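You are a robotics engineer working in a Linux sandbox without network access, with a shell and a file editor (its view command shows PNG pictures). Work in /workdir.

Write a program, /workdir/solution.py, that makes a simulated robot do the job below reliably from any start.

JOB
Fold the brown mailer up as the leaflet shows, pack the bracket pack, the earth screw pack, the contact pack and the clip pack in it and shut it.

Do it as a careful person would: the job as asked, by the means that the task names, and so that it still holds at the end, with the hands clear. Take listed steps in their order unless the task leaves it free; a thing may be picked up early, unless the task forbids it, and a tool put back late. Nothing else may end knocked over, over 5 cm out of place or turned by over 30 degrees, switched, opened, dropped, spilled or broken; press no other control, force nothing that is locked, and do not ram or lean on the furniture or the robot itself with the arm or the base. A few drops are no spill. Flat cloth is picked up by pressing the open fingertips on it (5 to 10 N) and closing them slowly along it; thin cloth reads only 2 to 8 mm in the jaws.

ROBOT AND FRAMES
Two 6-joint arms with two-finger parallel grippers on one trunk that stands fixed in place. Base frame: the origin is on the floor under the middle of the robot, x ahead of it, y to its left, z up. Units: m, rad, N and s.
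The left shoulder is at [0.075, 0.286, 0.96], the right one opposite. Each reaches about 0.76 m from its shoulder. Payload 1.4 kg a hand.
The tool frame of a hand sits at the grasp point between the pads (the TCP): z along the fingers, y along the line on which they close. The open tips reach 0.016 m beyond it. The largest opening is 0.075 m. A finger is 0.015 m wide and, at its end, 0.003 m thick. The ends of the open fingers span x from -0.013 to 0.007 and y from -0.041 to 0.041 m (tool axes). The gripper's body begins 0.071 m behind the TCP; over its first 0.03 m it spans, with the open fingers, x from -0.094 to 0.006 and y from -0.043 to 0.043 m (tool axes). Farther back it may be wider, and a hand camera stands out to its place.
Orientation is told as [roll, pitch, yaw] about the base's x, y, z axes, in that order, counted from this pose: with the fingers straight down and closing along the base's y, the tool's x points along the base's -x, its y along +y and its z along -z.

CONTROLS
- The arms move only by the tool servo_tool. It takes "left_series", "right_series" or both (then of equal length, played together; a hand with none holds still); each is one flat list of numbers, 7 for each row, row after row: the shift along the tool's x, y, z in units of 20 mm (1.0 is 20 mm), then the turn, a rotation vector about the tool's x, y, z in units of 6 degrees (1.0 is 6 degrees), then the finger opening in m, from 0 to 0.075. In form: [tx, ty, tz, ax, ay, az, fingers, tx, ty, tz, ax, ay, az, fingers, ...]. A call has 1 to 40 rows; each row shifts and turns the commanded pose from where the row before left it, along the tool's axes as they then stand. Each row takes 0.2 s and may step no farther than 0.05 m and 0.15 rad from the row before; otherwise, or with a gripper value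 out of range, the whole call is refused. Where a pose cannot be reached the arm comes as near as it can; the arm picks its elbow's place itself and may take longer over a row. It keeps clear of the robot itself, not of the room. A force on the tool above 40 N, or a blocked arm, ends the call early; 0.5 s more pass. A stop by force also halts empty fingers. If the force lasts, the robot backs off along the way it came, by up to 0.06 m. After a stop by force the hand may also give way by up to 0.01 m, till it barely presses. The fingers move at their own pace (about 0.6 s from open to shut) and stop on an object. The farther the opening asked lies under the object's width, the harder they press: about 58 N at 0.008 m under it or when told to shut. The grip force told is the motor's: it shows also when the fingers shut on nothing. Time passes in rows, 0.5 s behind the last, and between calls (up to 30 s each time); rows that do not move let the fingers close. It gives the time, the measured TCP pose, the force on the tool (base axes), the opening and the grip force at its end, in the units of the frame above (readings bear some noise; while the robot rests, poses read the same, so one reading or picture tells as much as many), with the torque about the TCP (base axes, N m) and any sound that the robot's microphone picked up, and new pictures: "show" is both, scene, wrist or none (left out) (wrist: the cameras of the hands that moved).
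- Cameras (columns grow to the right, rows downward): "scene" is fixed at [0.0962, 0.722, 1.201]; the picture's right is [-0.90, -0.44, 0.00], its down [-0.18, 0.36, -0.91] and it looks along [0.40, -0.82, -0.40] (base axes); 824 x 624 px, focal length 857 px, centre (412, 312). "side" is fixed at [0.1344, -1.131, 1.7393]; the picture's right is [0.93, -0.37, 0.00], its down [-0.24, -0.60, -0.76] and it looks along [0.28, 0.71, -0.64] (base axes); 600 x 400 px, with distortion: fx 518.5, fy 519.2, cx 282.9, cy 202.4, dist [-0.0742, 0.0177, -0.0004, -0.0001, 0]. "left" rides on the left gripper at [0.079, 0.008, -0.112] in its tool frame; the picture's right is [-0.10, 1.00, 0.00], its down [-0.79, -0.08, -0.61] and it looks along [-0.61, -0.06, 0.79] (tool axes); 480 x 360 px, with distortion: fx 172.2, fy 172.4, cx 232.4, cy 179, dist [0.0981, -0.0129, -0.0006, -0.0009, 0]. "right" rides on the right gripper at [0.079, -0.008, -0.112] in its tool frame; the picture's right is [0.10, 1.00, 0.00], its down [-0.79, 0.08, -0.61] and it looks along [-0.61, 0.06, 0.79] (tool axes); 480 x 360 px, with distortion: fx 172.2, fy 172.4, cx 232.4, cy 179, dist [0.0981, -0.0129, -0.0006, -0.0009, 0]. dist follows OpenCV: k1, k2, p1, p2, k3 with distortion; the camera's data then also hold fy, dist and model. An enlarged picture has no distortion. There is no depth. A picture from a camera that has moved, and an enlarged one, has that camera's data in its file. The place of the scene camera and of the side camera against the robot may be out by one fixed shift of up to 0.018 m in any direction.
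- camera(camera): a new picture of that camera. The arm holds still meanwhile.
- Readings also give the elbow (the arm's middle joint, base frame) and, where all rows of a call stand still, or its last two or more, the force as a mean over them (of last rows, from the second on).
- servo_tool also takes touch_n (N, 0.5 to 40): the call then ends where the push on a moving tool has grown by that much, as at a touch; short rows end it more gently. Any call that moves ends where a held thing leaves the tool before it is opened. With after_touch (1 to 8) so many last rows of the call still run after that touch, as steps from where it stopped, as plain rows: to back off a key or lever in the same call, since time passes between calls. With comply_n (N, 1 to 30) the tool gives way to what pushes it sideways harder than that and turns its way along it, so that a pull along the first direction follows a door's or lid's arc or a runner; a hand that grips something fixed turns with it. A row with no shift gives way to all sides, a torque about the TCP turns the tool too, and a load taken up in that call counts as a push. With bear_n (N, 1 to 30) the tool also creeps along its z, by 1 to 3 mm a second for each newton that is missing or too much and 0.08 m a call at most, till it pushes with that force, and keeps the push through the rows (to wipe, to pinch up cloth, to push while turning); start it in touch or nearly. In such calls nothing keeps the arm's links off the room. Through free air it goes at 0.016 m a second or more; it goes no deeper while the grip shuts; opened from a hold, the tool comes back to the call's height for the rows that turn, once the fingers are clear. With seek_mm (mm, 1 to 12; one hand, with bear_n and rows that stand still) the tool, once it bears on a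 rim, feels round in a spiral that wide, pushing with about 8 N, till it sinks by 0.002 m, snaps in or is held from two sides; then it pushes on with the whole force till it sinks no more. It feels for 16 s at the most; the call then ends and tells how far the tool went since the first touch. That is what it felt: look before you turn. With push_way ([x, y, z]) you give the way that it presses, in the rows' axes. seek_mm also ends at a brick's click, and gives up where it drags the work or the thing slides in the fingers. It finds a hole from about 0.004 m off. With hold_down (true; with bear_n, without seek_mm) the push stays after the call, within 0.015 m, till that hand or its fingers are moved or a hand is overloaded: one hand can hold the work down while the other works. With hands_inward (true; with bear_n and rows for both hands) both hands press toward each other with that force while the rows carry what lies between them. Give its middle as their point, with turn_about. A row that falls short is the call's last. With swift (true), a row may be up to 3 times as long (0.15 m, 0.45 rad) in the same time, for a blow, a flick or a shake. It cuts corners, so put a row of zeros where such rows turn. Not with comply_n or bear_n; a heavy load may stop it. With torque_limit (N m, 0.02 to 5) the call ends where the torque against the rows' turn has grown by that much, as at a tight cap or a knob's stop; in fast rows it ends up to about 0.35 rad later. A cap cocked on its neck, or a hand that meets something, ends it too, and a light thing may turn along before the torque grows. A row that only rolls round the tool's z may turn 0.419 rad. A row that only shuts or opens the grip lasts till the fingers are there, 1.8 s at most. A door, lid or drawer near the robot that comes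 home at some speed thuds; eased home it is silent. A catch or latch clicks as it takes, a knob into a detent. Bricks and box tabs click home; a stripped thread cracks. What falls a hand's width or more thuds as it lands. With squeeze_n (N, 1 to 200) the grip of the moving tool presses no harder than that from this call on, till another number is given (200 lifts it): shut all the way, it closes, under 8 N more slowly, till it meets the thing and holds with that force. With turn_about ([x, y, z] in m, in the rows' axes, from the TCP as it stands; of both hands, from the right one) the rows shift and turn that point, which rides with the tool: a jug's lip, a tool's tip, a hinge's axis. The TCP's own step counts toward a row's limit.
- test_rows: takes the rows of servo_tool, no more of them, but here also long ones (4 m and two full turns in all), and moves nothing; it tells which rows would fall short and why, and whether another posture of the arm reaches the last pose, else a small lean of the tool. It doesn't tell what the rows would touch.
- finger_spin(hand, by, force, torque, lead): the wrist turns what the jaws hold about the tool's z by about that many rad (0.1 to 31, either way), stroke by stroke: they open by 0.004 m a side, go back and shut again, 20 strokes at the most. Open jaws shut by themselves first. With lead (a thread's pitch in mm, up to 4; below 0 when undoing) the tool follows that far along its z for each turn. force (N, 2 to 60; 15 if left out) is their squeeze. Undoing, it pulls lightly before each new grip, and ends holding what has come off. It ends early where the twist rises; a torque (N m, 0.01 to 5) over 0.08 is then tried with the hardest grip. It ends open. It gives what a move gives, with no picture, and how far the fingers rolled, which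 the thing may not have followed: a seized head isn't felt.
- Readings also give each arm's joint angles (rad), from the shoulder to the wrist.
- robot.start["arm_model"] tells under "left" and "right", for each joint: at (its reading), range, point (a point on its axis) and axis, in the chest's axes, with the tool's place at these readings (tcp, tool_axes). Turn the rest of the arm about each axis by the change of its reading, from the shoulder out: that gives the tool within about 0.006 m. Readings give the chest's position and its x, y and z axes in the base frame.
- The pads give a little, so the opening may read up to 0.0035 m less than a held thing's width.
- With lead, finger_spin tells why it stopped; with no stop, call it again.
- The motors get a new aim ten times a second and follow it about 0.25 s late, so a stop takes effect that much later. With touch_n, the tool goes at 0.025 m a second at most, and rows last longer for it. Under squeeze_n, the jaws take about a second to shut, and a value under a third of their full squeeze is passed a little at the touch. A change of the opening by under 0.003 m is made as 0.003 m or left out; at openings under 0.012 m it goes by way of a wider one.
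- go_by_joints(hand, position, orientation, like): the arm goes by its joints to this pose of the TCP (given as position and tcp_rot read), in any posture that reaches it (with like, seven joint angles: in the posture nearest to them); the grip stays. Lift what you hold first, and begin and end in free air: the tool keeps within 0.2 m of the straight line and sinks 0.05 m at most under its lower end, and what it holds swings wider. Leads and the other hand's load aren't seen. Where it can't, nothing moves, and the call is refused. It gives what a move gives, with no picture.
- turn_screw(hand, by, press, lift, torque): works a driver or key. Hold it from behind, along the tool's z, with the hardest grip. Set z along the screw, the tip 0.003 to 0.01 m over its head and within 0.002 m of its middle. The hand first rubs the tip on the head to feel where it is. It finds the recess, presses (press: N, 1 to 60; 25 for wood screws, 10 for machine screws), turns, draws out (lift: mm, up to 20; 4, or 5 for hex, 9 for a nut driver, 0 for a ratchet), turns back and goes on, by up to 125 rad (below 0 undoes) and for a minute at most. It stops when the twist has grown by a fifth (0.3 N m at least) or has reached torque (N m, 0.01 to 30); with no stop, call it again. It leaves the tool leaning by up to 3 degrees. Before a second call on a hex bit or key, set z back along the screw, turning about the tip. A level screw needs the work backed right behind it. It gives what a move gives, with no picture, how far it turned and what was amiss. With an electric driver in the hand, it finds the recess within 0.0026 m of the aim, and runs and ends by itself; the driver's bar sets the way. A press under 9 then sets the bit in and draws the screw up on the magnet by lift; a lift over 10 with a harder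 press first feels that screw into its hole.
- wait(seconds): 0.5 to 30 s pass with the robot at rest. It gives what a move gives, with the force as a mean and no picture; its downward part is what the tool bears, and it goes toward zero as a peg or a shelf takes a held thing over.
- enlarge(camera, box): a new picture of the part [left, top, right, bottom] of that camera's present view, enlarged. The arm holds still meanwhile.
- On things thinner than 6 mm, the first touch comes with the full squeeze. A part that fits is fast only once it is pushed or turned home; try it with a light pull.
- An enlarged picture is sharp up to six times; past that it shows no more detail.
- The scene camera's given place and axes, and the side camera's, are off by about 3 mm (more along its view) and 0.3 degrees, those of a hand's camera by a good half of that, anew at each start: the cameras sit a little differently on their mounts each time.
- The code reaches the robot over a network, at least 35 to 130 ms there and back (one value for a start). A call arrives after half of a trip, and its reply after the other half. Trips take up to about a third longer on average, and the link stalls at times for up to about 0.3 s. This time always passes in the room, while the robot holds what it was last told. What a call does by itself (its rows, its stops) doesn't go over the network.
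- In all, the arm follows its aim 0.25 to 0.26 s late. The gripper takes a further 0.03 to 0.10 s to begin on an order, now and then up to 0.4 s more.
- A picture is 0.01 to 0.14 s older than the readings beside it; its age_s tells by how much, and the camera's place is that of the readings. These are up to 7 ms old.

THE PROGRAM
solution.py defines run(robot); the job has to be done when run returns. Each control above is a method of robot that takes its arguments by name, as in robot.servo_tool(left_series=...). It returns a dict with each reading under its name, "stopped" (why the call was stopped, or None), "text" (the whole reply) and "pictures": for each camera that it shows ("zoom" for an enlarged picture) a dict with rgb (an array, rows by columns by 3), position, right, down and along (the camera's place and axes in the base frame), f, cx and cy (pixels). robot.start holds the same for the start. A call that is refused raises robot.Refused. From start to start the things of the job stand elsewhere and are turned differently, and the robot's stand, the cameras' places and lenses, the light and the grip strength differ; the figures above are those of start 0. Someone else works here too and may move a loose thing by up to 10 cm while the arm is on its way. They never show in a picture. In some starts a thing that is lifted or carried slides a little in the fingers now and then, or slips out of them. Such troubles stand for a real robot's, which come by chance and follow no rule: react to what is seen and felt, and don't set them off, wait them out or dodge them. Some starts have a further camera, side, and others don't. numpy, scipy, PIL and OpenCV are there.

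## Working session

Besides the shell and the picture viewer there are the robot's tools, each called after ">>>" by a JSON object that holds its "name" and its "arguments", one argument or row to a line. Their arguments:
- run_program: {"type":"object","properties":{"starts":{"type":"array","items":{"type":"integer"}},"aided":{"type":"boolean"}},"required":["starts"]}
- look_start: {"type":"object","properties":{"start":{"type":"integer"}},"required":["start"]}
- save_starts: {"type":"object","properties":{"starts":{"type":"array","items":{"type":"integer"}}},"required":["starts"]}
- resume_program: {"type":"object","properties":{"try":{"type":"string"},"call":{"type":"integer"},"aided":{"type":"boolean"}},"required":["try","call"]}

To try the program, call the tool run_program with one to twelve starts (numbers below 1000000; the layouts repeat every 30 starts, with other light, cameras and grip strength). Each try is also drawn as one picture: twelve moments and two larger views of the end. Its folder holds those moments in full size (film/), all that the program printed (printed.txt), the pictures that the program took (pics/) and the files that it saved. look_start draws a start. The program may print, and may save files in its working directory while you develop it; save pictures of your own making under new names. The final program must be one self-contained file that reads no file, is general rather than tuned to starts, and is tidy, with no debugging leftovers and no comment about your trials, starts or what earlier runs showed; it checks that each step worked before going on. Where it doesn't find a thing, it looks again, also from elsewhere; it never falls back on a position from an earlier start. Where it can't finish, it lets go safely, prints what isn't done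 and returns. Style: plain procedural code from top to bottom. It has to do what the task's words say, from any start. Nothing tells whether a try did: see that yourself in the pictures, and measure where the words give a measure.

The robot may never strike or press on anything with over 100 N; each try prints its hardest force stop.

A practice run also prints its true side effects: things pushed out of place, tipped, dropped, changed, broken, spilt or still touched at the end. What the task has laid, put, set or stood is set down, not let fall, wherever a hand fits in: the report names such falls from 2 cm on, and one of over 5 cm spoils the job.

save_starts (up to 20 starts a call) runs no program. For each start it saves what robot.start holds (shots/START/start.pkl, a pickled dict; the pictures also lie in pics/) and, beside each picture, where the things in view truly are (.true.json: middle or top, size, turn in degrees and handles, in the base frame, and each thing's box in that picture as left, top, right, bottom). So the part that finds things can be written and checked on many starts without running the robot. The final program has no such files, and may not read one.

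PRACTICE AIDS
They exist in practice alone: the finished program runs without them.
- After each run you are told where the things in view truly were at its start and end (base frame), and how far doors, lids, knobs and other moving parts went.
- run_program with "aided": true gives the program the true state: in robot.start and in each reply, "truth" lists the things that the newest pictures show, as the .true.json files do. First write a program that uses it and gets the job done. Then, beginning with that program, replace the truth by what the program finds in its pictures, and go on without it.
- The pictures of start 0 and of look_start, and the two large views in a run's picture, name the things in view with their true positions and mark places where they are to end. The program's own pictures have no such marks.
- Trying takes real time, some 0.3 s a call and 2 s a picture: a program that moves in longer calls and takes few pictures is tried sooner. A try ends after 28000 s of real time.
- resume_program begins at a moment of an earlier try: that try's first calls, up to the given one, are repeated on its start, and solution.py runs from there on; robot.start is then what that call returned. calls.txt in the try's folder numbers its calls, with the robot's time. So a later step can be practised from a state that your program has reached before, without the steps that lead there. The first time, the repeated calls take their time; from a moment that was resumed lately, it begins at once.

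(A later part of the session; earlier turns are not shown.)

```bash
cd /workdir && for s in 46 47 48 49 51 53 54 55 56 57 59 65; do echo == $s; sed -n "/MARK fold_left_ears/,/MARK fold_right_side/p" runs/060_start$s/log.txt | grep "^tilt\|^under\|^level" | sed -E 's/ [lr](iwa|wto|fea|bea)=[-0-9\/]+//g; s/ +/ /g; s/; the commanded.*//; s/ [fb]wa=[0-9]+//g' | cut -c1-130; done
```

```text
== 46
tilt r [-68. 52.2 48.5] e [-2 -2 -1] w2.2 rowa=3 | 407 -11 24 a0 t10 
under l [-14.9 208.6 17.5] e [-3 0 -2] w0.0 rowa=4 | 405 -10 24 a0 t10 
level l [-13.7 202.6 43.6] e [-2 -1 -1] w0.0 lowa=24 | 407 -1 1 a1 t0 
tilt l [-66.3 59. 27.9] e [-4 7 -7] w2.2 lowa=90 | 411 10 18 a1 t9 
under r [-18.8 208.8 17.5] e [-7 0 -2] w0.0 lowa=90 | 409 4 21 a1 t11 
level r [-17.3 205.4 43.1] e [-6 -2 -2] w0.0 lowa=90 rowa=25 | 414 -8 1 a0 t0 
== 47
tilt r [-66.1 54.5 47.4] e [-2 -4 -2] w2.3 rowa=3 | 420 -16 24 a-3 t10 
under l [-13. 207.5 20.4] e [-1 -1 1] w0.0 rowa=4 | 419 -15 25 a-3 t10 
level l [-10.1 202.4 45.2] e [ 1 -2 0] w0.0 lowa=23 | 422 -7 1 a-2 t0 
tilt l [-68. 59.7 30. ] e [-5 8 -5] w2.3 lowa=90 | 417 -2 19 a-1 t10 
under r [-16.3 207.6 16.6] e [-4 1 -3] w0.0 lowa=90 | 417 -7 22 a-1 t11 
level r [-14.4 202.4 43.9] e [-3 1 -1] w0.0 lowa=90 rowa=25 | 419 -16 2 a-2 t1 
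== 48
tilt r [-64.1 53.4 50.8] e [ 1 -3 1] w2.4 rowa=3 | 419 -8 28 a0 t11 
under l [-17.9 207. 17.6] e [-6 -2 -2] w0.0 rowa=4 | 418 -8 28 a0 t11 
level l [-14.4 203. 43.3] e [-3 -1 -2] w0.0 lowa=23 | 417 0 1 a0 t0 
tilt l [-63.4 57.9 32. ] e [-1 6 -3] w2.4 lowa=90 | 415 3 20 a-2 t10 
under r [-16.3 208. 18.8] e [-4 1 0] w0.0 lowa=90 | 413 -1 22 a-3 t12 
level r [-11.4 202.4 46.3] e [0 1 1] w0.0 lowa=90 rowa=24 | 418 -13 4 a-3 t2 
== 49
tilt r [-64.2 54.4 48.1] e [ 1 -4 -1] w2.2 rowa=3 | 412 -8 24 a-1 t9 
under l [-16.4 208.1 18.1] e [-5 -1 -1] w0.0 rowa=4 | 410 -7 24 a0 t10 
level l [-12.9 202.5 44.3] e [-1 -1 -1] w0.0 lowa=24 | 412 3 1 a0 t0 
tilt l [-67.3 60.8 28. ] e [-5 9 -7] w2.2 lowa=90 | 403 6 17 a-2 t9 
under r [-17.1 207.7 17.3] e [-5 1 -2] w0.0 lowa=90 | 404 1 21 a-2 t11 
level r [-11.1 203. 45.6] e [1 1 0] w0.0 lowa=90 rowa=27 | 407 -14 2 a-3 t2 
== 51
tilt r [-63.1 54.1 52.6] e [ 1 -4 3] w2.4 rowa=3 | 415 -9 29 a0 t11 
under l [-16.8 207.2 17.3] e [-5 -2 -2] w0.0 rowa=4 | 412 -6 29 a1 t12 
level l [-11.9 202.3 44.5] e [ 0 -2 -1] w0.0 lowa=24 | 413 0 1 a1 t0 
tilt l [-66.9 60.2 28. ] e [-4 9 -7] w2.4 lowa=90 | 406 4 18 a-1 t10 
under r [-13.6 207.7 20.6] e [-2 1 1] w0.0 lowa=90 | 406 -2 21 a-1 t11 
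level r [-12.4 202.8 46.8] e [-1 1 2] w0.0 lowa=90 rowa=26 | 408 -14 2 a-2 t2 
== 53
tilt r [-65.1 54. 51.1] e [ 0 -4 2] w2.4 rowa=3 | 417 -11 29 a0 t10 
under l [-16.5 206.6 17.8] e [-5 -2 -2] w0.0 rowa=4 | 414 -9 28 a0 t11 
level l [-13. 202.2 45.4] e [-1 -2 0] w0.0 lowa=23 | 416 -2 1 a1 t1 
tilt l [-67.4 60.7 27.7] e [-5 9 -7] w2.4 lowa=90 | 409 3 18 a0 t10 
under r [-16. 206.6 18.4] e [-4 2 -1] w0.0 lowa=90 | 409 -2 22 a0 t11 
level r [-12.8 202. 45.3] e [-1 2 0] w0.0 lowa=90 rowa=25 | 410 -13 1 a-1 t1 
== 54
tilt r [-63.4 54. 49.7] e [ 2 -4 0] w2.3 rowa=3 | 417 10 25 a1 t10 
under l [-14.7 211.2 19.5] e [-3 3 0] w0.0 rowa=4 | 415 9 25 a0 t10 
level l [-10.7 202. 46.5] e [ 1 -2 1] w0.0 lowa=26 | 417 19 1 a0 t0 
tilt l [-66.9 60.1 28.9] e [-5 9 -6] w2.3 lowa=90 | 412 30 20 a0 t10 
under r [-14.8 209.1 18.7] e [-3 0 -1] w0.0 lowa=90 | 412 26 23 a-1 t11 
level r [-10.2 204. 46.4] e [1 0 1] w0.0 lowa=90 rowa=24 | 413 12 2 a-2 t1 
== 55
tilt r [-64.2 52.9 49.6] e [ 1 -3 0] w2.3 rowa=3 | 409 4 27 a-1 t11 
under l [-17. 208.2 16.4] e [-5 0 -3] w0.0 rowa=4 | 406 4 26 a-1 t11 
level l [-13.4 202.3 44. ] e [-2 -2 -1] w0.0 lowa=24 | 407 10 1 a-1 t0 
tilt l [-66.4 59.7 28.3] e [-4 8 -6] w2.3 lowa=90 | 399 18 18 a-1 t9 
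under r [-16.2 208.3 16.4] e [-4 1 -3] w0.0 lowa=90 | 398 12 22 a-1 t11 
level r [-13.1 203. 44.5] e [-1 1 -1] w0.0 lowa=90 rowa=24 | 400 -1 2 a-2 t2 
== 56
tilt r [-65.6 55.8 47.8] e [-1 -5 -1] w2.4 rowa=3 | 411 -17 26 a-1 t10 
under l [-16.4 207.4 15.9] e [-4 -1 -4] w0.0 rowa=4 | 408 -15 25 a-1 t10 
level l [-11.2 202.3 42.7] e [ 0 -2 -2] w0.0 lowa=23 | 411 -7 1 a0 t0 
tilt l [-64.3 55.9 29. ] e [-2 5 -6] w4.1 lowa=90 | 411 -3 0 a-3 t0 
under r [-16.5 206.1 18.9] e [-5 2 -1] w0.0 lowa=90 | 411 -4 2 a-2 t1 
level r [-12.4 200.7 47.4] e [-1 3 2] w0.0 lowa=90 | 419 -33 3 a-3 t2 
== 57
tilt r [-63.3 53.9 48.7] e [ 1 -4 -1] w2.3 rowa=3 | 414 7 27 a0 t10 
under l [-15.9 210.2 16.1] e [-4 2 -4] w0.0 rowa=4 | 412 6 26 a0 t11 
level l [-14. 203.9 43. ] e [-2 0 -2] w0.0 lowa=25 | 412 16 1 a0 t0 
tilt l [-67.5 60.8 29.4] e [-5 9 -5] w2.3 lowa=90 | 397 21 19 a1 t10 
under r [-16.9 207.3 17.6] e [-5 1 -2] w0.0 lowa=90 | 397 16 23 a1 t11 
level r [-13.2 204.2 44.1] e [-1 0 -1] w0.0 lowa=90 rowa=23 | 401 2 3 a0 t2 
== 59
tilt r [-63.4 51.8 55. ] e [ 2 -2 6] w2.2 rowa=3 | 414 8 31 a0 t12 
under l [-16.8 208.3 16.5] e [-5 0 -3] w0.0 rowa=4 | 411 8 30 a0 t13 
level l [-12.5 202.6 44.2] e [-1 -1 -1] w0.0 lowa=24 | 411 14 1 a0 t0 
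tilt l [-64.7 59.2 30.4] e [-2 8 -4] w2.2 lowa=90 | 405 29 20 a2 t10 
under r [-16.4 207.4 17.8] e [-5 1 -1] w0.0 lowa=90 | 404 25 22 a2 t12 
level r [-13.4 202.3 46.8] e [-2 2 2] w0.0 lowa=90 rowa=23 | 408 9 4 a1 t2 
== 65
tilt r [-62.9 53.9 50. ] e [ 2 -3 1] w2.4 rowa=3 | 420 -6 25 a-1 t10 
under l [-16.1 207.8 19.1] e [-4 -1 -1] w0.0 rowa=4 | 418 -6 25 a-1 t11 
level l [-11.8 201.6 46.6] e [ 0 -2 1] w0.0 lowa=25 | 420 2 1 a-1 t0 
tilt l [-66.9 58.6 30. ] e [-4 7 -5] w2.4 lowa=90 | 416 9 19 a-1 t10 
under r [-18.5 206.6 16.2] e [-7 2 -3] w0.0 lowa=90 | 417 4 23 a-1 t11 
level r [-15.2 203.9 43.7] e [-3 0 -1] w0.0 lowa=90 rowa=24 | 420 -6 1 a-2 t1 
```

```bash
cd /workdir; ls; ls runs | tail -20; wc -l src/*.py
```

```text
dev
pics
runs
shots
solution.py
src
src_052
src_054
src_060
src_ctx8
start0
058_start36
058_start37
058_start38
058_start40
058_start42
058_start43
058_start44
059_start31
060_start46
060_start47
060_start48
060_start49
060_start51
060_start53
060_start54
060_start55
060_start56
060_start57
060_start59
060_start65
  231 src/a_model.py
  346 src/b_see.py
  246 src/c_move.py
  319 src/d_pack.py
  553 src/e_fold.py
  176 src/f_lid.py
   37 src/g_run.py
 1908 total
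```

```bash
cd /workdir; cat src/e_fold.py
```

```text
# ---------------------------------------------------------------- folding

# Places of the mailer (x, y, yaw). For work behind its right side it is turned away from the leaflet.
SQUARE, TURNED_LEFT, TURNED_RIGHT, SHUTTING = (0.415, 0.0, 0), (0.418, 0.0, 5), (0.4, 0.02, -16), (0.425, -0.03, 2)
BESIDE = (-70, 190, 170), (-20, -30, -20)


def flat_place():
    """Where the flat blank lies wholly on the table, with its lid turned away from the leaflet."""
    return np.interp(G['front'], (0.15, 0.3), (0.362, 0.39)), -0.02, 22


def drag_stroke(h, contact, goal, z, force=0):
    """Waypoints that keep the shut fingertips on one spot of the blank while it goes to the goal."""
    start, places = X[BOX], []
    for share in np.linspace(0, 1, 5):
        X[BOX] = start + share * (goal - start)
        places.append(to_world((*contact, z)))
    X[BOX] = start
    R, ways = fixed(h, (0, 0, 0), (-6, 0, -15))[1], np.gradient(places, axis=0)
    return [(p - R @ tip(h, 0, 0), R, 0.0, force * np.r_[0.4 * way[:2] / (np.linalg.norm(way) + 0.001), -1, 0]) for p, way in zip(places, ways)]


def drag_contacts(goal):
    """Two spots of the blank, far apart, that the two hands can follow to the goal; None if there are none."""
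    spots = [(x, g * y) for x, y in ((-95, 20), (-95, 80), (-30, 140), (30, 140), (0, 200), (95, 80), (150, 60), (210, 60), (270, 50)) for g in (1, -1)]
    points, options = obstacles(mailer=False), {h: [] for h in HANDS}
    for h in HANDS:
        for contact in spots:
            stroke = drag_stroke(h, contact, goal, 3)[::2]
            path = np.array([waypoint[0] for waypoint in stroke])
            if path[:, 0].min() > G['front'] + 0.03:
                options[h].append((ease(h, stroke, points), contact, path[:, 1]))
    pairs = [(min(a[0], b[0], 0.6) + np.linalg.norm(np.subtract(a[1], b[1])) / 1000, a[1], b[1]) for a in options['left'] for b in options['right']
             if min(a[0], b[0]) > 0 and (a[2] - b[2]).min() > 0.17 and np.linalg.norm(np.subtract(a[1], b[1])) > 240]
    return dict(zip(HANDS, max(pairs)[1:])) if pairs else None


def overlook():
    disturb(15, 8)
    for h in HANDS:
        park(OTHER[h])
        reach(h, *swing(h, fixed(h, (0.3, 0.1, 0.97))))
        if look(h, spread=0.15, turn=72):
            return
    raise Stuck('the blank is not seen')


def drag_blank(x, y, yaw):
    """Slides the flat blank to this place, stroke by stroke, with both hands' fingertips pressed on it."""
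    for attempt in range(10):
        overlook()
        turn = wrapped(yaw - np.degrees(X[2]))
        if np.hypot(x - X[0], 0.6 * (y - X[1])) < 0.012 + 0.002 * attempt and abs(turn) < 6:
            return
        # A blank that has far to turn is turned about its middle, well clear of the wall and the leaflet.
        middle = to_world((70, 0, 0))[:2]
        if abs(turn) < 70:
            target = (x, y) + rz(yaw)[:2, 0] * 0.07
            target += np.clip(0.3 * (target - middle), -0.008, 0.008)
            turn += np.clip(0.25 * turn, -3, 3)
        else:
            target = np.array([min(x + 0.05, G['front'] + 0.2), 0.06])
            turn = np.clip(turn, -65, 65) * (np.linalg.norm(target - middle) < 0.07)
        for share in (1, 0.7, 0.45, 0.25):
            yaw_next = np.degrees(X[2]) + share * turn
            goal = np.r_[middle + share * (target - middle) - rz(yaw_next)[:2, 0] * 0.07, np.radians(yaw_next)]
            contacts = drag_contacts(goal)
            if contacts:
                break
        else:
            break
        print(share, contacts)  # dev
        for h in HANDS:
            reach(h, *swing(h, drag_stroke(h, contacts[h], goal, 120)[0]))
        was = X[BOX]
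        disturb(3, 1)
        if not look('left') or np.linalg.norm(X[:2] - was[:2]) > 0.02:
            continue
        for z, step in ((12, 0.03), (1, 0.004)):
            go_both({h: drag_stroke(h, contacts[h], goal, z)[:1] for h in HANDS}, step=step)
        strokes = {h: drag_stroke(h, contacts[h], goal, 3, 8) for h in HANDS}
        go_both({h: [(*stroke[0][:3], np.array([0, 0, -8, 0]))] + stroke for h, stroke in strokes.items()}, step=0.012)
        note('dragged', 'left'); note('dragged', 'right')
        X[BOX] = was + 0.9 * (goal - was)
        for h in HANDS:
            ARM[h]['q'] = motor(h)
        go_both({h: [(aim(h)[0] + (0, 0, z), aim(h)[1], 0.0, NO_PUSH) for z in (0, 0.02, 0.14)] for h in HANDS})
    raise Stuck('the blank could not be slid into place')


def pinch_fold(h, start, crease, outward, turn, outer, most, goal, length=63.0):
    """One fingertip holds the card down inside a crease while the other finger, beyond the flap's edge, folds it over.

    The flap stands at start degrees; crease is a point on its crease and outward the way it pointed when flat. The hand
    rolls by most degrees and closes until the flap sticks or gets to goal degrees. Gives the angle that it got to."""
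    gap = min(45, 70 - length * cos(start) - 1.5 * sin(start))
    first = np.interp(start, (0, 10, 40), (-3, -1, 3))
    axis = np.cross(box_axes() @ (outward[0], SIDE[h] * outward[1], 0), (0, 0, 1))

    def rolled(deg, z, w, force=0, asked=None):
        anchor = np.subtract(crease, np.multiply(outward, gap + 1.5))
        p, R, _, push = spot(h, (*anchor, z), expr(axis * np.radians(deg)) @ lean(h, *turn), w, -outer, (0, 0, -force))
        return p, R, w if asked is None else asked, push * (1, 1, 1, 0.7 if deg < -2 else 1)

    def width(fold, deg):
        radius = length if fold - deg < 90 else gap * sin(deg) / sin(fold - deg)
        return (gap * cos(deg) + radius * cos(fold - deg) + 1.5 - 0.1 * gap) / 1000

    height = length * sin(start)
    reach(h, rolled(first, height + 60, OPEN), rolled(first, height + 22, OPEN))
    look(h)
    reach(h, rolled(first, height + 11, OPEN), step=0.01, tolerance=0.002)
    note('above', h, -outer)
    go(h, rolled(first, 3, OPEN), step=0.008 if height > 10 else 0.003)
    flat = start < 8
    if not (go(h, rolled(first, 3, OPEN, 16))
            and go(h, rolled(first, 3, 0.072, 20, 0.045 if flat else 0.06), still=5, squeeze_n=16 if flat else 11)):
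        note('refused', h, -outer)
        go(h, (*aim(h), OPEN, NO_PUSH), still=3, squeeze_n=200)
        reach(h, rolled(first, 90, OPEN))
        return None
    note('squeeze', h, -outer)
    deg, least = first, max(0.006, width(goal, most))
    for _ in range(14):
        w, was = opening(h), deg
        if w < least + 0.002 or (start < 15 and w < 0.05):
            break
        deg = min(most, deg + 9)
        ran = go(h, rolled(deg, 3, w - 0.002, 22, max(least, w - 0.008)), turn=0.05, step=0.006)
        note('%.0f' % deg, h, -outer)
        if not ran or (was == most and opening(h) > w - 0.0025):
            break
    w = opening(h)
    call('wait', seconds=3)
    folds = np.arange(deg, 175)
    got = folds[np.argmin([abs(width(fold, deg) - w) for fold in folds])] if w < 0.05 else deg + 10
    if start < 15 and w < 0.05:
        got = 25
    go(h, rolled(deg, 3, w, 12), *[rolled(deg, 3, v, 10) for v in np.arange(w + 0.005, OPEN, 0.005)], rolled(deg, 3, OPEN, 10),
       squeeze_n=200)
    note('open', h, -outer)
    go(h, rolled(6, 3, OPEN, 10), rolled(6, 3, OPEN), rolled(6, 30, OPEN))
    reach(h, rolled(6, 90, OPEN))
    note('done', h, -outer)
    return got


def fold_front_wall(h='left'):
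    # Near the robot the pinch is made farther to the right, which keeps the wrist off the robot's body.
    goal, y, roll = 143, *(np.interp(X[0], (0.38, 0.42), ends) for ends in ((0, 65), (-17, -22)))
    for _ in range(12):
        start = angle('front wall')
        if start > 77:
            return
        got = pinch_fold(h, start, (-61.5, y), (-1, 0), (roll, 0, -90), -1, 40 if start > 40 else 44, goal)
        if got is None:
            got, y = 0, max(-50, y - 25)
        goal += 4 * (start > 60)
        expect('front wall', max(start, 0.57 * (got - 9)), 12)
        for name in ('left front ear', 'right front ear'):
            expect(name, 0, 1 + 2 * (got > 125))
        peek(h, (-50, 110, 130), (-10, 0, -80))
        mark('front')
    raise Stuck('the front wall does not stay up')


def arc(hinge, sign, deg, radius, out):
    """The x and z of a point out mm behind a flap that stands at deg on a crease across x."""
    return hinge + sign * (radius * cos(deg) + out * sin(deg)), 1.5 + radius * sin(deg) - out * cos(deg)


def on_front_wall(h, z=18, w=0.0, down=0, deg=None, y=45, roll=-25):
    """The waypoint that has the standing front wall between the fingers."""
    deg = deg or angle('front wall')
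    x, z = arc(-61.5, -1, deg, z, 0)
    return spot(h, (x, y, z), pitched(h, deg - 90, roll, -90), w, 0, (0, 0, -down))


def on_wall_middle(h, z=18, w=0.0):
    return on_front_wall(h, z, w, y=0, roll=-5)


def on_side_wall(h, z=18, w=0.0, down=0):
    return spot(h, (-13 - 0.25 * z, 100.2, z + 19), pitched(h, -43, 0, 0), w, 0, (0, 0, -down))


def take_wall(h, on_wall):
    """Takes a standing wall between the fingers, after a look from above it."""
    for _ in range(5):
        reach(h, *swing(h, on_wall(h, 140, 0.04)), on_wall(h, 115, 0.04))
        was = X[:2].copy()
        disturb(3, 1)
        if not look(h):
            peek(h)
        elif np.linalg.norm(X[:2] - was) < 0.02:
            reach(h, on_wall(h, 72, 0.04))
            reach(h, on_wall(h, 18, 0.04), step=0.015, tolerance=0.002)
            go(h, on_wall(h), still=5, squeeze_n=50 if on_wall is on_side_wall else 35)
            note('grip', h)
            if 0.0005 < opening(h) < 0.014:
                return
            leave_wall(h, on_wall)
    raise Stuck('the mailer could not be taken by its wall')


def leave_wall(h, on_wall):
    go(h, on_wall(h))
    go(h, on_wall(h, 18, 0.03), still=2, squeeze_n=200)
    go(h, on_wall(h, 110, 0.03))


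def raised(waypoint, mm=2):
    return waypoint[0] + (0, 0, mm / 1000), *waypoint[1:]


def carry(h, on_wall, x, y, yaw):
    """Slides the mailer, held by a wall, to this place."""
    start, goal = X[BOX], np.array([x, y, np.radians(yaw)])
    if np.linalg.norm((goal - start) / (0.008, 0.015, 0.05)) > 1:
        path = []
        for share in np.linspace(0, 1, 7):
            X[BOX] = start + share * (goal - start)
            path.append(raised(on_wall(h)))
        go(h, *path, on_wall(h), step=0.015)


def tipped(waypoint, deg):
    """The waypoint carried along when the blank is tipped up on the ends of its right flaps."""
    p, R, w, push = waypoint
    foot, Q = to_world((56, -233, 0)), expr(box_axes() @ (0.883, 0.469, 0) * np.radians(deg))
    return foot + Q @ (p - foot), Q @ R, w, push


def fork_back_wall(h, tilt=32, gap=0.024):
    """The other hand tips the blank up, this one gets the tuck flap's edge between its fingers and swings the lid over."""
    o = OTHER[h]

    def fork(deg, w=gap, out=0):
        y = np.interp(deg, (30, 60), (52, 62)) + out
        roll = np.interp(deg, (5, 25, 60, 90), (-90, -80, -80, -90))
        x, z = arc(61.5, 1, deg, 195, 0)
        psi = np.interp(deg, (30, 60, 90, 120, 145), (3, -12, -38, -50, -52))
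        R = box_axes() @ ry(-np.interp(deg, (0, 100, 154), (0, 100, 126))) @ rz(SIDE[h] * psi) @ rx(SIDE[h] * roll) @ DOWN
        return spot(h, (x, y, z), R, w)

    held = raised(on_wall_middle(o))
    go(h, spot(h, (230, 230, 260), (-45, -20, 0), OPEN))
    go(o, *[tipped(held, tilt * i / 4) for i in range(1, 5)], step=0.02)
    note('tilt', o)
    reach(h, tipped(fork(0, OPEN, 118), tilt), tipped(fork(0, OPEN, 68), tilt))
    note('beside', h)
    reach(h, tipped(fork(0, OPEN), tilt), step=0.015, tolerance=0.006)
    note('in', h)
    go(h, tipped(fork(1), tilt), still=2)
    note('fork', h)
    shares = np.linspace(0.1, 1, 10)
    go_both({o: [tipped(held, tilt * (1 - s)) for s in shares], h: [tipped(fork(1 + 27 * s), tilt * (1 - s)) for s in shares]})
    note('level', h)
    leave_wall(o, on_wall_middle)
    note('free', h)
    turn = (-25, -20, -90)
    go(o, spot(o, (-12, -25, 100), turn), spot(o, (8, -25, 40), turn))
    go(o, spot(o, (8, -25, 14), turn), step=0.008)
    press(o, (8, -25), turn, force=16, above=14)
    note('hold', o)
    for degs in ((40, 55), (70, 82, 92)):
        go(h, *[fork(deg) for deg in degs], step=0.025)
        note(degs[-1], h)
    go(h, *[fork(deg) for deg in (80, 65, 50)], step=0.025)
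    let_go(o, 0.1)
    press_strip(o)
    for degs in ((70, 90), (105, 120), (132, 142)):
        go(h, *[fork(deg) for deg in degs], step=0.025)
        note(degs[-1], h)
    go(h, *[fork(deg) for deg in range(130, 75, -12)], fork(75, OPEN), step=0.025)
    note('back', h)
    let_go(h, 0.1)
    go(h, spot(h, (40, 230, 220), (-50, -10, -10), OPEN))


def press_strip(h):
    go(h, spot(h, (-30, 203, 130), (0, -15, 0), 0.048))
    press(h, (-30, 203), (0, -15, 0), 0.048, above=100)
    note('hold', h)


def flatten_back_wall(h, goal=157):
    """The shut fingers reach behind the back wall and press it far past upright, so that it springs back to upright."""
    start = angle('back wall')

    def at(deg, out=5.0, y=65.0, force=0.0):
        x, z = arc(61.5, 1, deg, np.interp(deg, (70, 130), (78, 58)), out)
        turn = [np.interp(deg, (75, 130), ends) for ends in ((30, 22), (-42, -18), (-25, 5))]
        return spot(h, (x, y, z), pitched(h, *turn), 0.0, 0, force * np.array([-sin(deg), 0, cos(deg)]))

    reach(h, spot(h, (110, 210, 170), (-42, 15, -25)), at(start, 35, 150), at(start, 25))
    note('behind', h)
    go(h, *[at(deg, force=np.interp(deg, (80, 130), (1, 3.5))) for deg in np.arange(start, goal - 15, 10)], step=0.012)
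    note('push', h)
    follow(h, [at(goal - 8, force=4), at(goal, force=5), at(goal, force=5)], limit=5)
    call('wait', seconds=5)
    go(h, *[at(deg, 8) for deg in np.arange(goal - 8, 86, -10)], at(85, 25), at(85, 35, 150), step=0.015, unload=True)
    go(h, spot(h, (110, 210, 170), (-42, 15, -25)))
    note('done', h)


def fold_back_wall(h='left'):
    o, goal = OTHER[h], 160
    for _ in range(3):
        park(h)
        take_wall(o, on_wall_middle)
        carry(o, on_wall_middle, *flat_place())
        peek(h, (60, 170, 150), (-15, -10, -40))
        fork_back_wall(h)
        expect('back wall', 73, 8)
        expect('lid', 6, 4)
        peek(h, *BESIDE)
        if angle('back wall') > 45:
            break
        let_go(o, 0.1)
    mark('forked')
    for _ in range(3):
        if not 45 < angle('back wall') < 85:
            break
        flatten_back_wall(h, goal)
        expect('back wall', 88, 5)
        expect('lid', 5, 4)
        for side in HANDS:
            expect(side + ' back ear', -18, 3)
            expect(side + ' front ear', -4, 2)
        peek(h, *BESIDE)
        goal += 3
    let_go(o, 0.1)
    if angle('back wall') < 78:
        raise Stuck('the back wall does not stay up')


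def raise_back_wall(h, goal=94):
    """The shut fingers reach behind the lid's wing and push the back wall upright."""
    start, lid = angle('back wall'), angle('lid')

    def at(deg, out, y=122.0):
        x, z = arc(61.5, 1, deg + 0.55 * lid, 138, out)
        return spot(h, (x, y, z), box_axes() @ rz(20 * SIDE[h]) @ rx(-58 * SIDE[h]) @ DOWN)

    reach(h, spot(h, (60, 230, 170), (-40, -10, 0)), at(start, 45, 190))
    go(h, at(start, 45), *[at(deg, 14) for deg in np.linspace(start, goal, 5)], step=0.02)
    note('push', h)
    go(h, at(78, 14), at(78, 35), at(78, 35, 190), spot(h, (60, 230, 170), (-40, -10, 0)), step=0.02)
    note('done', h)


def sweep_ear(h, end, goal):
    """The shut fingers push an ear round its crease to goal degrees, while the other hand holds the mailer."""
    s = 1 if end == 'back' else -1
    wall, start = angle(end + ' wall'), angle(f'{h} {end} ear')

    def at(deg, out=6.0, up=0.0, force=0.0):
        fold = wall - (np.interp(deg, (0, 60, 150), (0, 0, 10)) if s > 0 else 0) * force / 0.8
        inward, side = np.array([-s * sin(fold), 0, cos(fold)]), np.array([0, 1.0, 0])
        x, z = arc(61.5 * s, s, fold, 24 if s > 0 else 32, 0)
        normal = sin(deg) * side - cos(deg) * inward
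        point = (x, 100, z + up) + 40 * (cos(deg) * side + sin(deg) * inward) + out * normal
        if s > 0:
            R = pitched(h, np.interp(deg, (0, 50, 100, 150), (-12, -28, -40, -45)), np.interp(deg, (90, 150), (-48, -26)),
                        np.interp(deg, (20, 80, 150), (35, 50, 40)))
        else:
            R = pitched(h, np.interp(deg, (60, 150), (-20, -8)), -15, 0)
        return spot(h, point, R, 0.0, 0, -force * normal)

    def behind(*shift):
        p, *rest = at(start, 24, 6)
        return p + box_axes() @ shift * 0.001, *rest

    x, y, z = (24, 45 * SIDE[h], 14) if s > 0 and start < 45 else (0, 0, 70)
    reach(h, behind(x, y, z + 80), behind(x, y, z), tolerance=0.004)
    look(h, spread=0)
    reach(h, behind(0, 0, 0), step=0.012)
    note('behind', h)
    degs = np.r_[np.arange(start, goal - 25, 12), goal - 20]
    for part in np.array_split(degs, 3):
        go(h, *[at(deg, force=0.8) for deg in part], step=0.012)
        note('%.0f' % part[-1], h)
    follow(h, [at(goal - 8, force=0.8), at(goal, force=0.8), at(goal, force=0.8)], limit=2)
    call('wait', seconds=3)
    go(h, *[at(deg, 10) for deg in np.arange(goal - 15, 70, -15)], at(75, 25), at(75, 25, 40), step=0.015, unload=True)
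    note('done', h)
    let_go(h, 0.03, 0.03)


def fold_ear(h, end):
    name = f'{h} {end} ear'
    for more in (0, 6, 12):
        sweep_ear(h, end, (155 if end == 'back' else 135) + more)
        expect(name, 82, 10)
        expect('back wall', min(angle('back wall'), 75 if end == 'back' else 90), 5)
        peek(h)
        if angle(name) > 68:
            return
    raise Stuck(f'the {name} does not stay in')


def set_back_wall_upright(h):
    for goal in (94, 98, 103):
        if angle('back wall') < 85:
            raise_back_wall(h, goal)
            expect('back wall', 88, 4)
            peek(h)


def rolled_about(h, waypoint, y, deg):
    """The waypoint carried along when hand h's side of the mailer is raised by deg about the line at y."""
    p, R, w, push = waypoint
    foot, Q = to_world((0, SIDE[h] * y, 0)), expr(box_axes()[:, 0] * np.radians(SIDE[h] * deg))
    return foot + Q @ (p - foot), Q @ R, w, push


def roll_side(h, first, x=-12):
    o = OTHER[h]

    def finger(y, z, roll, w=0.0, push=(0, 0, 0)):
        return spot(h, (x, y, z), pitched(h, np.interp(roll, (-50, -20), (-18, -30)), roll, 0), w, -1, push)

    def outer(deg):
        force = 1.2 * np.array([0, -sin(deg), cos(deg)])
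        off = np.interp(deg, (20, 45), (12, 4))
        radius = np.interp(deg, (45, 80), (108, 100))
        return finger(103.2 + radius * cos(deg) + off * sin(deg), 1.5 + radius * sin(deg) - off * cos(deg), -50, np.interp(deg, (60, 90), (0, 0.06)), force)

    def inner(deg):
        radius = np.interp(deg, (90, 130, 180, 181, 225, 260), (34, 35, 42, 35.5, 41, 46))
        y, z = (103.2 if deg <= 180 else 96.5) + radius * cos(deg) + 3 * sin(deg), 64.6 + radius * sin(deg) - 3 * cos(deg)
        low = np.interp(deg, (90, 135, 180, 225, 260), (55, 50, 42, 24, 16))
        wide = np.interp(deg, (90, 135, 225, 260), (142, 116, 116, 112)) - y
        force = np.interp(deg, (90, 110, 240), (1.2, 3.2, 2.5)) * np.array([0, -sin(deg), cos(deg)])
        drag = np.interp(deg, (120, 150, 220, 250), (0, 1, 1, 0)) * 1.5 * np.array([0, cos(deg), sin(deg)])
        return finger(y, z, -np.degrees(np.arctan2(z - low, wide)), min(OPEN, np.hypot(z - low, wide) / 1000 - 0.003), force + drag)

    held = on_front_wall(o)
    pivot, tilt = (-236, 8) if first else (-105, 12)
    go(o, rolled_about(h, raised(held), pivot, tilt), step=0.015)
    note('tilt', o)
    reach(h, finger(290, 120, -50), finger(275, 25, -50))
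    go(h, finger(208, 18, -50), step=0.015)
    note('under', h)
    go_both({h: [outer(20), outer(28)], o: [held, on_front_wall(o, down=12)]}, step=0.012)
    note('level', h)
    for degs in ((40, 52, 64), (76, 88)):
        go(h, *[outer(deg) for deg in degs], step=0.015)
        note(degs[-1], h, -1)
        if degs[0] == 40:
            go(o, on_front_wall(o, down=12, deg=87))
    for degs in ((100, 112, 124), (136, 148, 160), (170, 180), (192, 204, 215), (226, 237), (248,)):
        go(h, *[inner(deg) for deg in degs], step=0.008, squeeze_n=20)
        note(degs[-1], h, -1)


def press_side_wall(h, force=18):
    """Presses on the top of a side wall, leaning away from the lid's path."""
    def at(z, down=0):
        return spot(h, (-5, 103, z), pitched(h, -18, -42, 0), 0.009, 0, (0, -0.1 * down, -down))

    reach(h, at(130), at(78), tolerance=0.002)
    go(h, at(63), step=0.004)
    go(h, at(63, force))
    note('pressed', h)


def latch_side(h, x=-12):
    """Pinches the rolled wall upright, strokes it down and presses on it. Tells whether both tabs clicked into the base."""
    def astride(y, z, roll, w, down=0):
        return spot(h, (x, y, z), pitched(h, -30, roll, 0), w, 0, (0, 0, -down))

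    G['clicks'] = 0
    go(h, astride(93, 16, 0, 0.028), astride(95, 22, 5, 0.024), step=0.006)
    for _ in range(2):
        go(h, astride(96, 24, 5, 0.018), squeeze_n=60)
        go(h, astride(99.8, 24, 0, 0), still=3)
        note('pinch', h)
        go(h, astride(99.8, 24, 0, 0), still=3, squeeze_n=7)
        go(h, astride(99.8, 20, 0, 0, 8), astride(99.8, 15, 0, 0, 12), step=0.002)
        note('stroke', h)
        go(h, astride(99.8, 14, 0, 0.013, 4), astride(99.8, 11, 0, 0.013, 2), step=0.002, squeeze_n=60)
        note('ease', h)
        if G['clicks'] >= 2:
            break
        go(h, astride(96, 14, 0, 0.02))
    go(h, astride(99.8, 18, 0, 0.03), still=2, squeeze_n=200)
    go(h, astride(99.8, 110, 0, 0.03))
    note('open', h)
    for force in (18, 24, 28):
        press_side_wall(h, force)
        let_go(h, 0.02, 0.03)
        note('off', h)
        if G['clicks'] >= 2:
            return True
    return False


def fold_side(h, first):
    roll_side(h, first)
    latched = latch_side(h)
    go(OTHER[h], on_front_wall(OTHER[h]))
    if not latched:
        raise Stuck(f'the {h} side wall did not click home')
    for name, deg in (('outer wall', 90), ('wall top', 85), ('inner wall', 95), ('front ear', 90), ('back ear', 90)):
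        expect(f'{h} {name}', deg, 1)
    expect('back wall', 89, 2)
    expect('front wall', 88, 2)
    peek(h)


def hold_for(h, on_wall, place):
    """The other hand brings the mailer to this place and holds it there, and this one looks at it."""
    park(h)
    take_wall(OTHER[h], on_wall)
    carry(OTHER[h], on_wall, *place)
    peek(h, *(BESIDE if on_wall is on_side_wall else ()))


def fold_right_ears():
    hold_for('right', on_front_wall, TURNED_RIGHT)
    fold_ear('right', 'back')
    carry('left', on_front_wall, *TURNED_LEFT)
    peek('right')
    fold_ear('right', 'front')
    leave_wall('left', on_front_wall)


def fold_left_ears():
    hold_for('left', on_front_wall, (0.398, 0.0, 12))
    set_back_wall_upright('left')
    fold_ear('left', 'back')
    set_back_wall_upright('left')
    carry('right', on_front_wall, 0.418, 0.0, -5)
    peek('left')
    fold_ear('left', 'front')


def fold_left_side():
    carry('right', on_front_wall, *SQUARE)
    peek('left')
    fold_side('left', first=True)
    leave_wall('right', on_front_wall)


def fold_right_side():
    hold_for('right', on_front_wall, SQUARE)
    fold_side('right', first=False)
    leave_wall('left', on_front_wall)
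```

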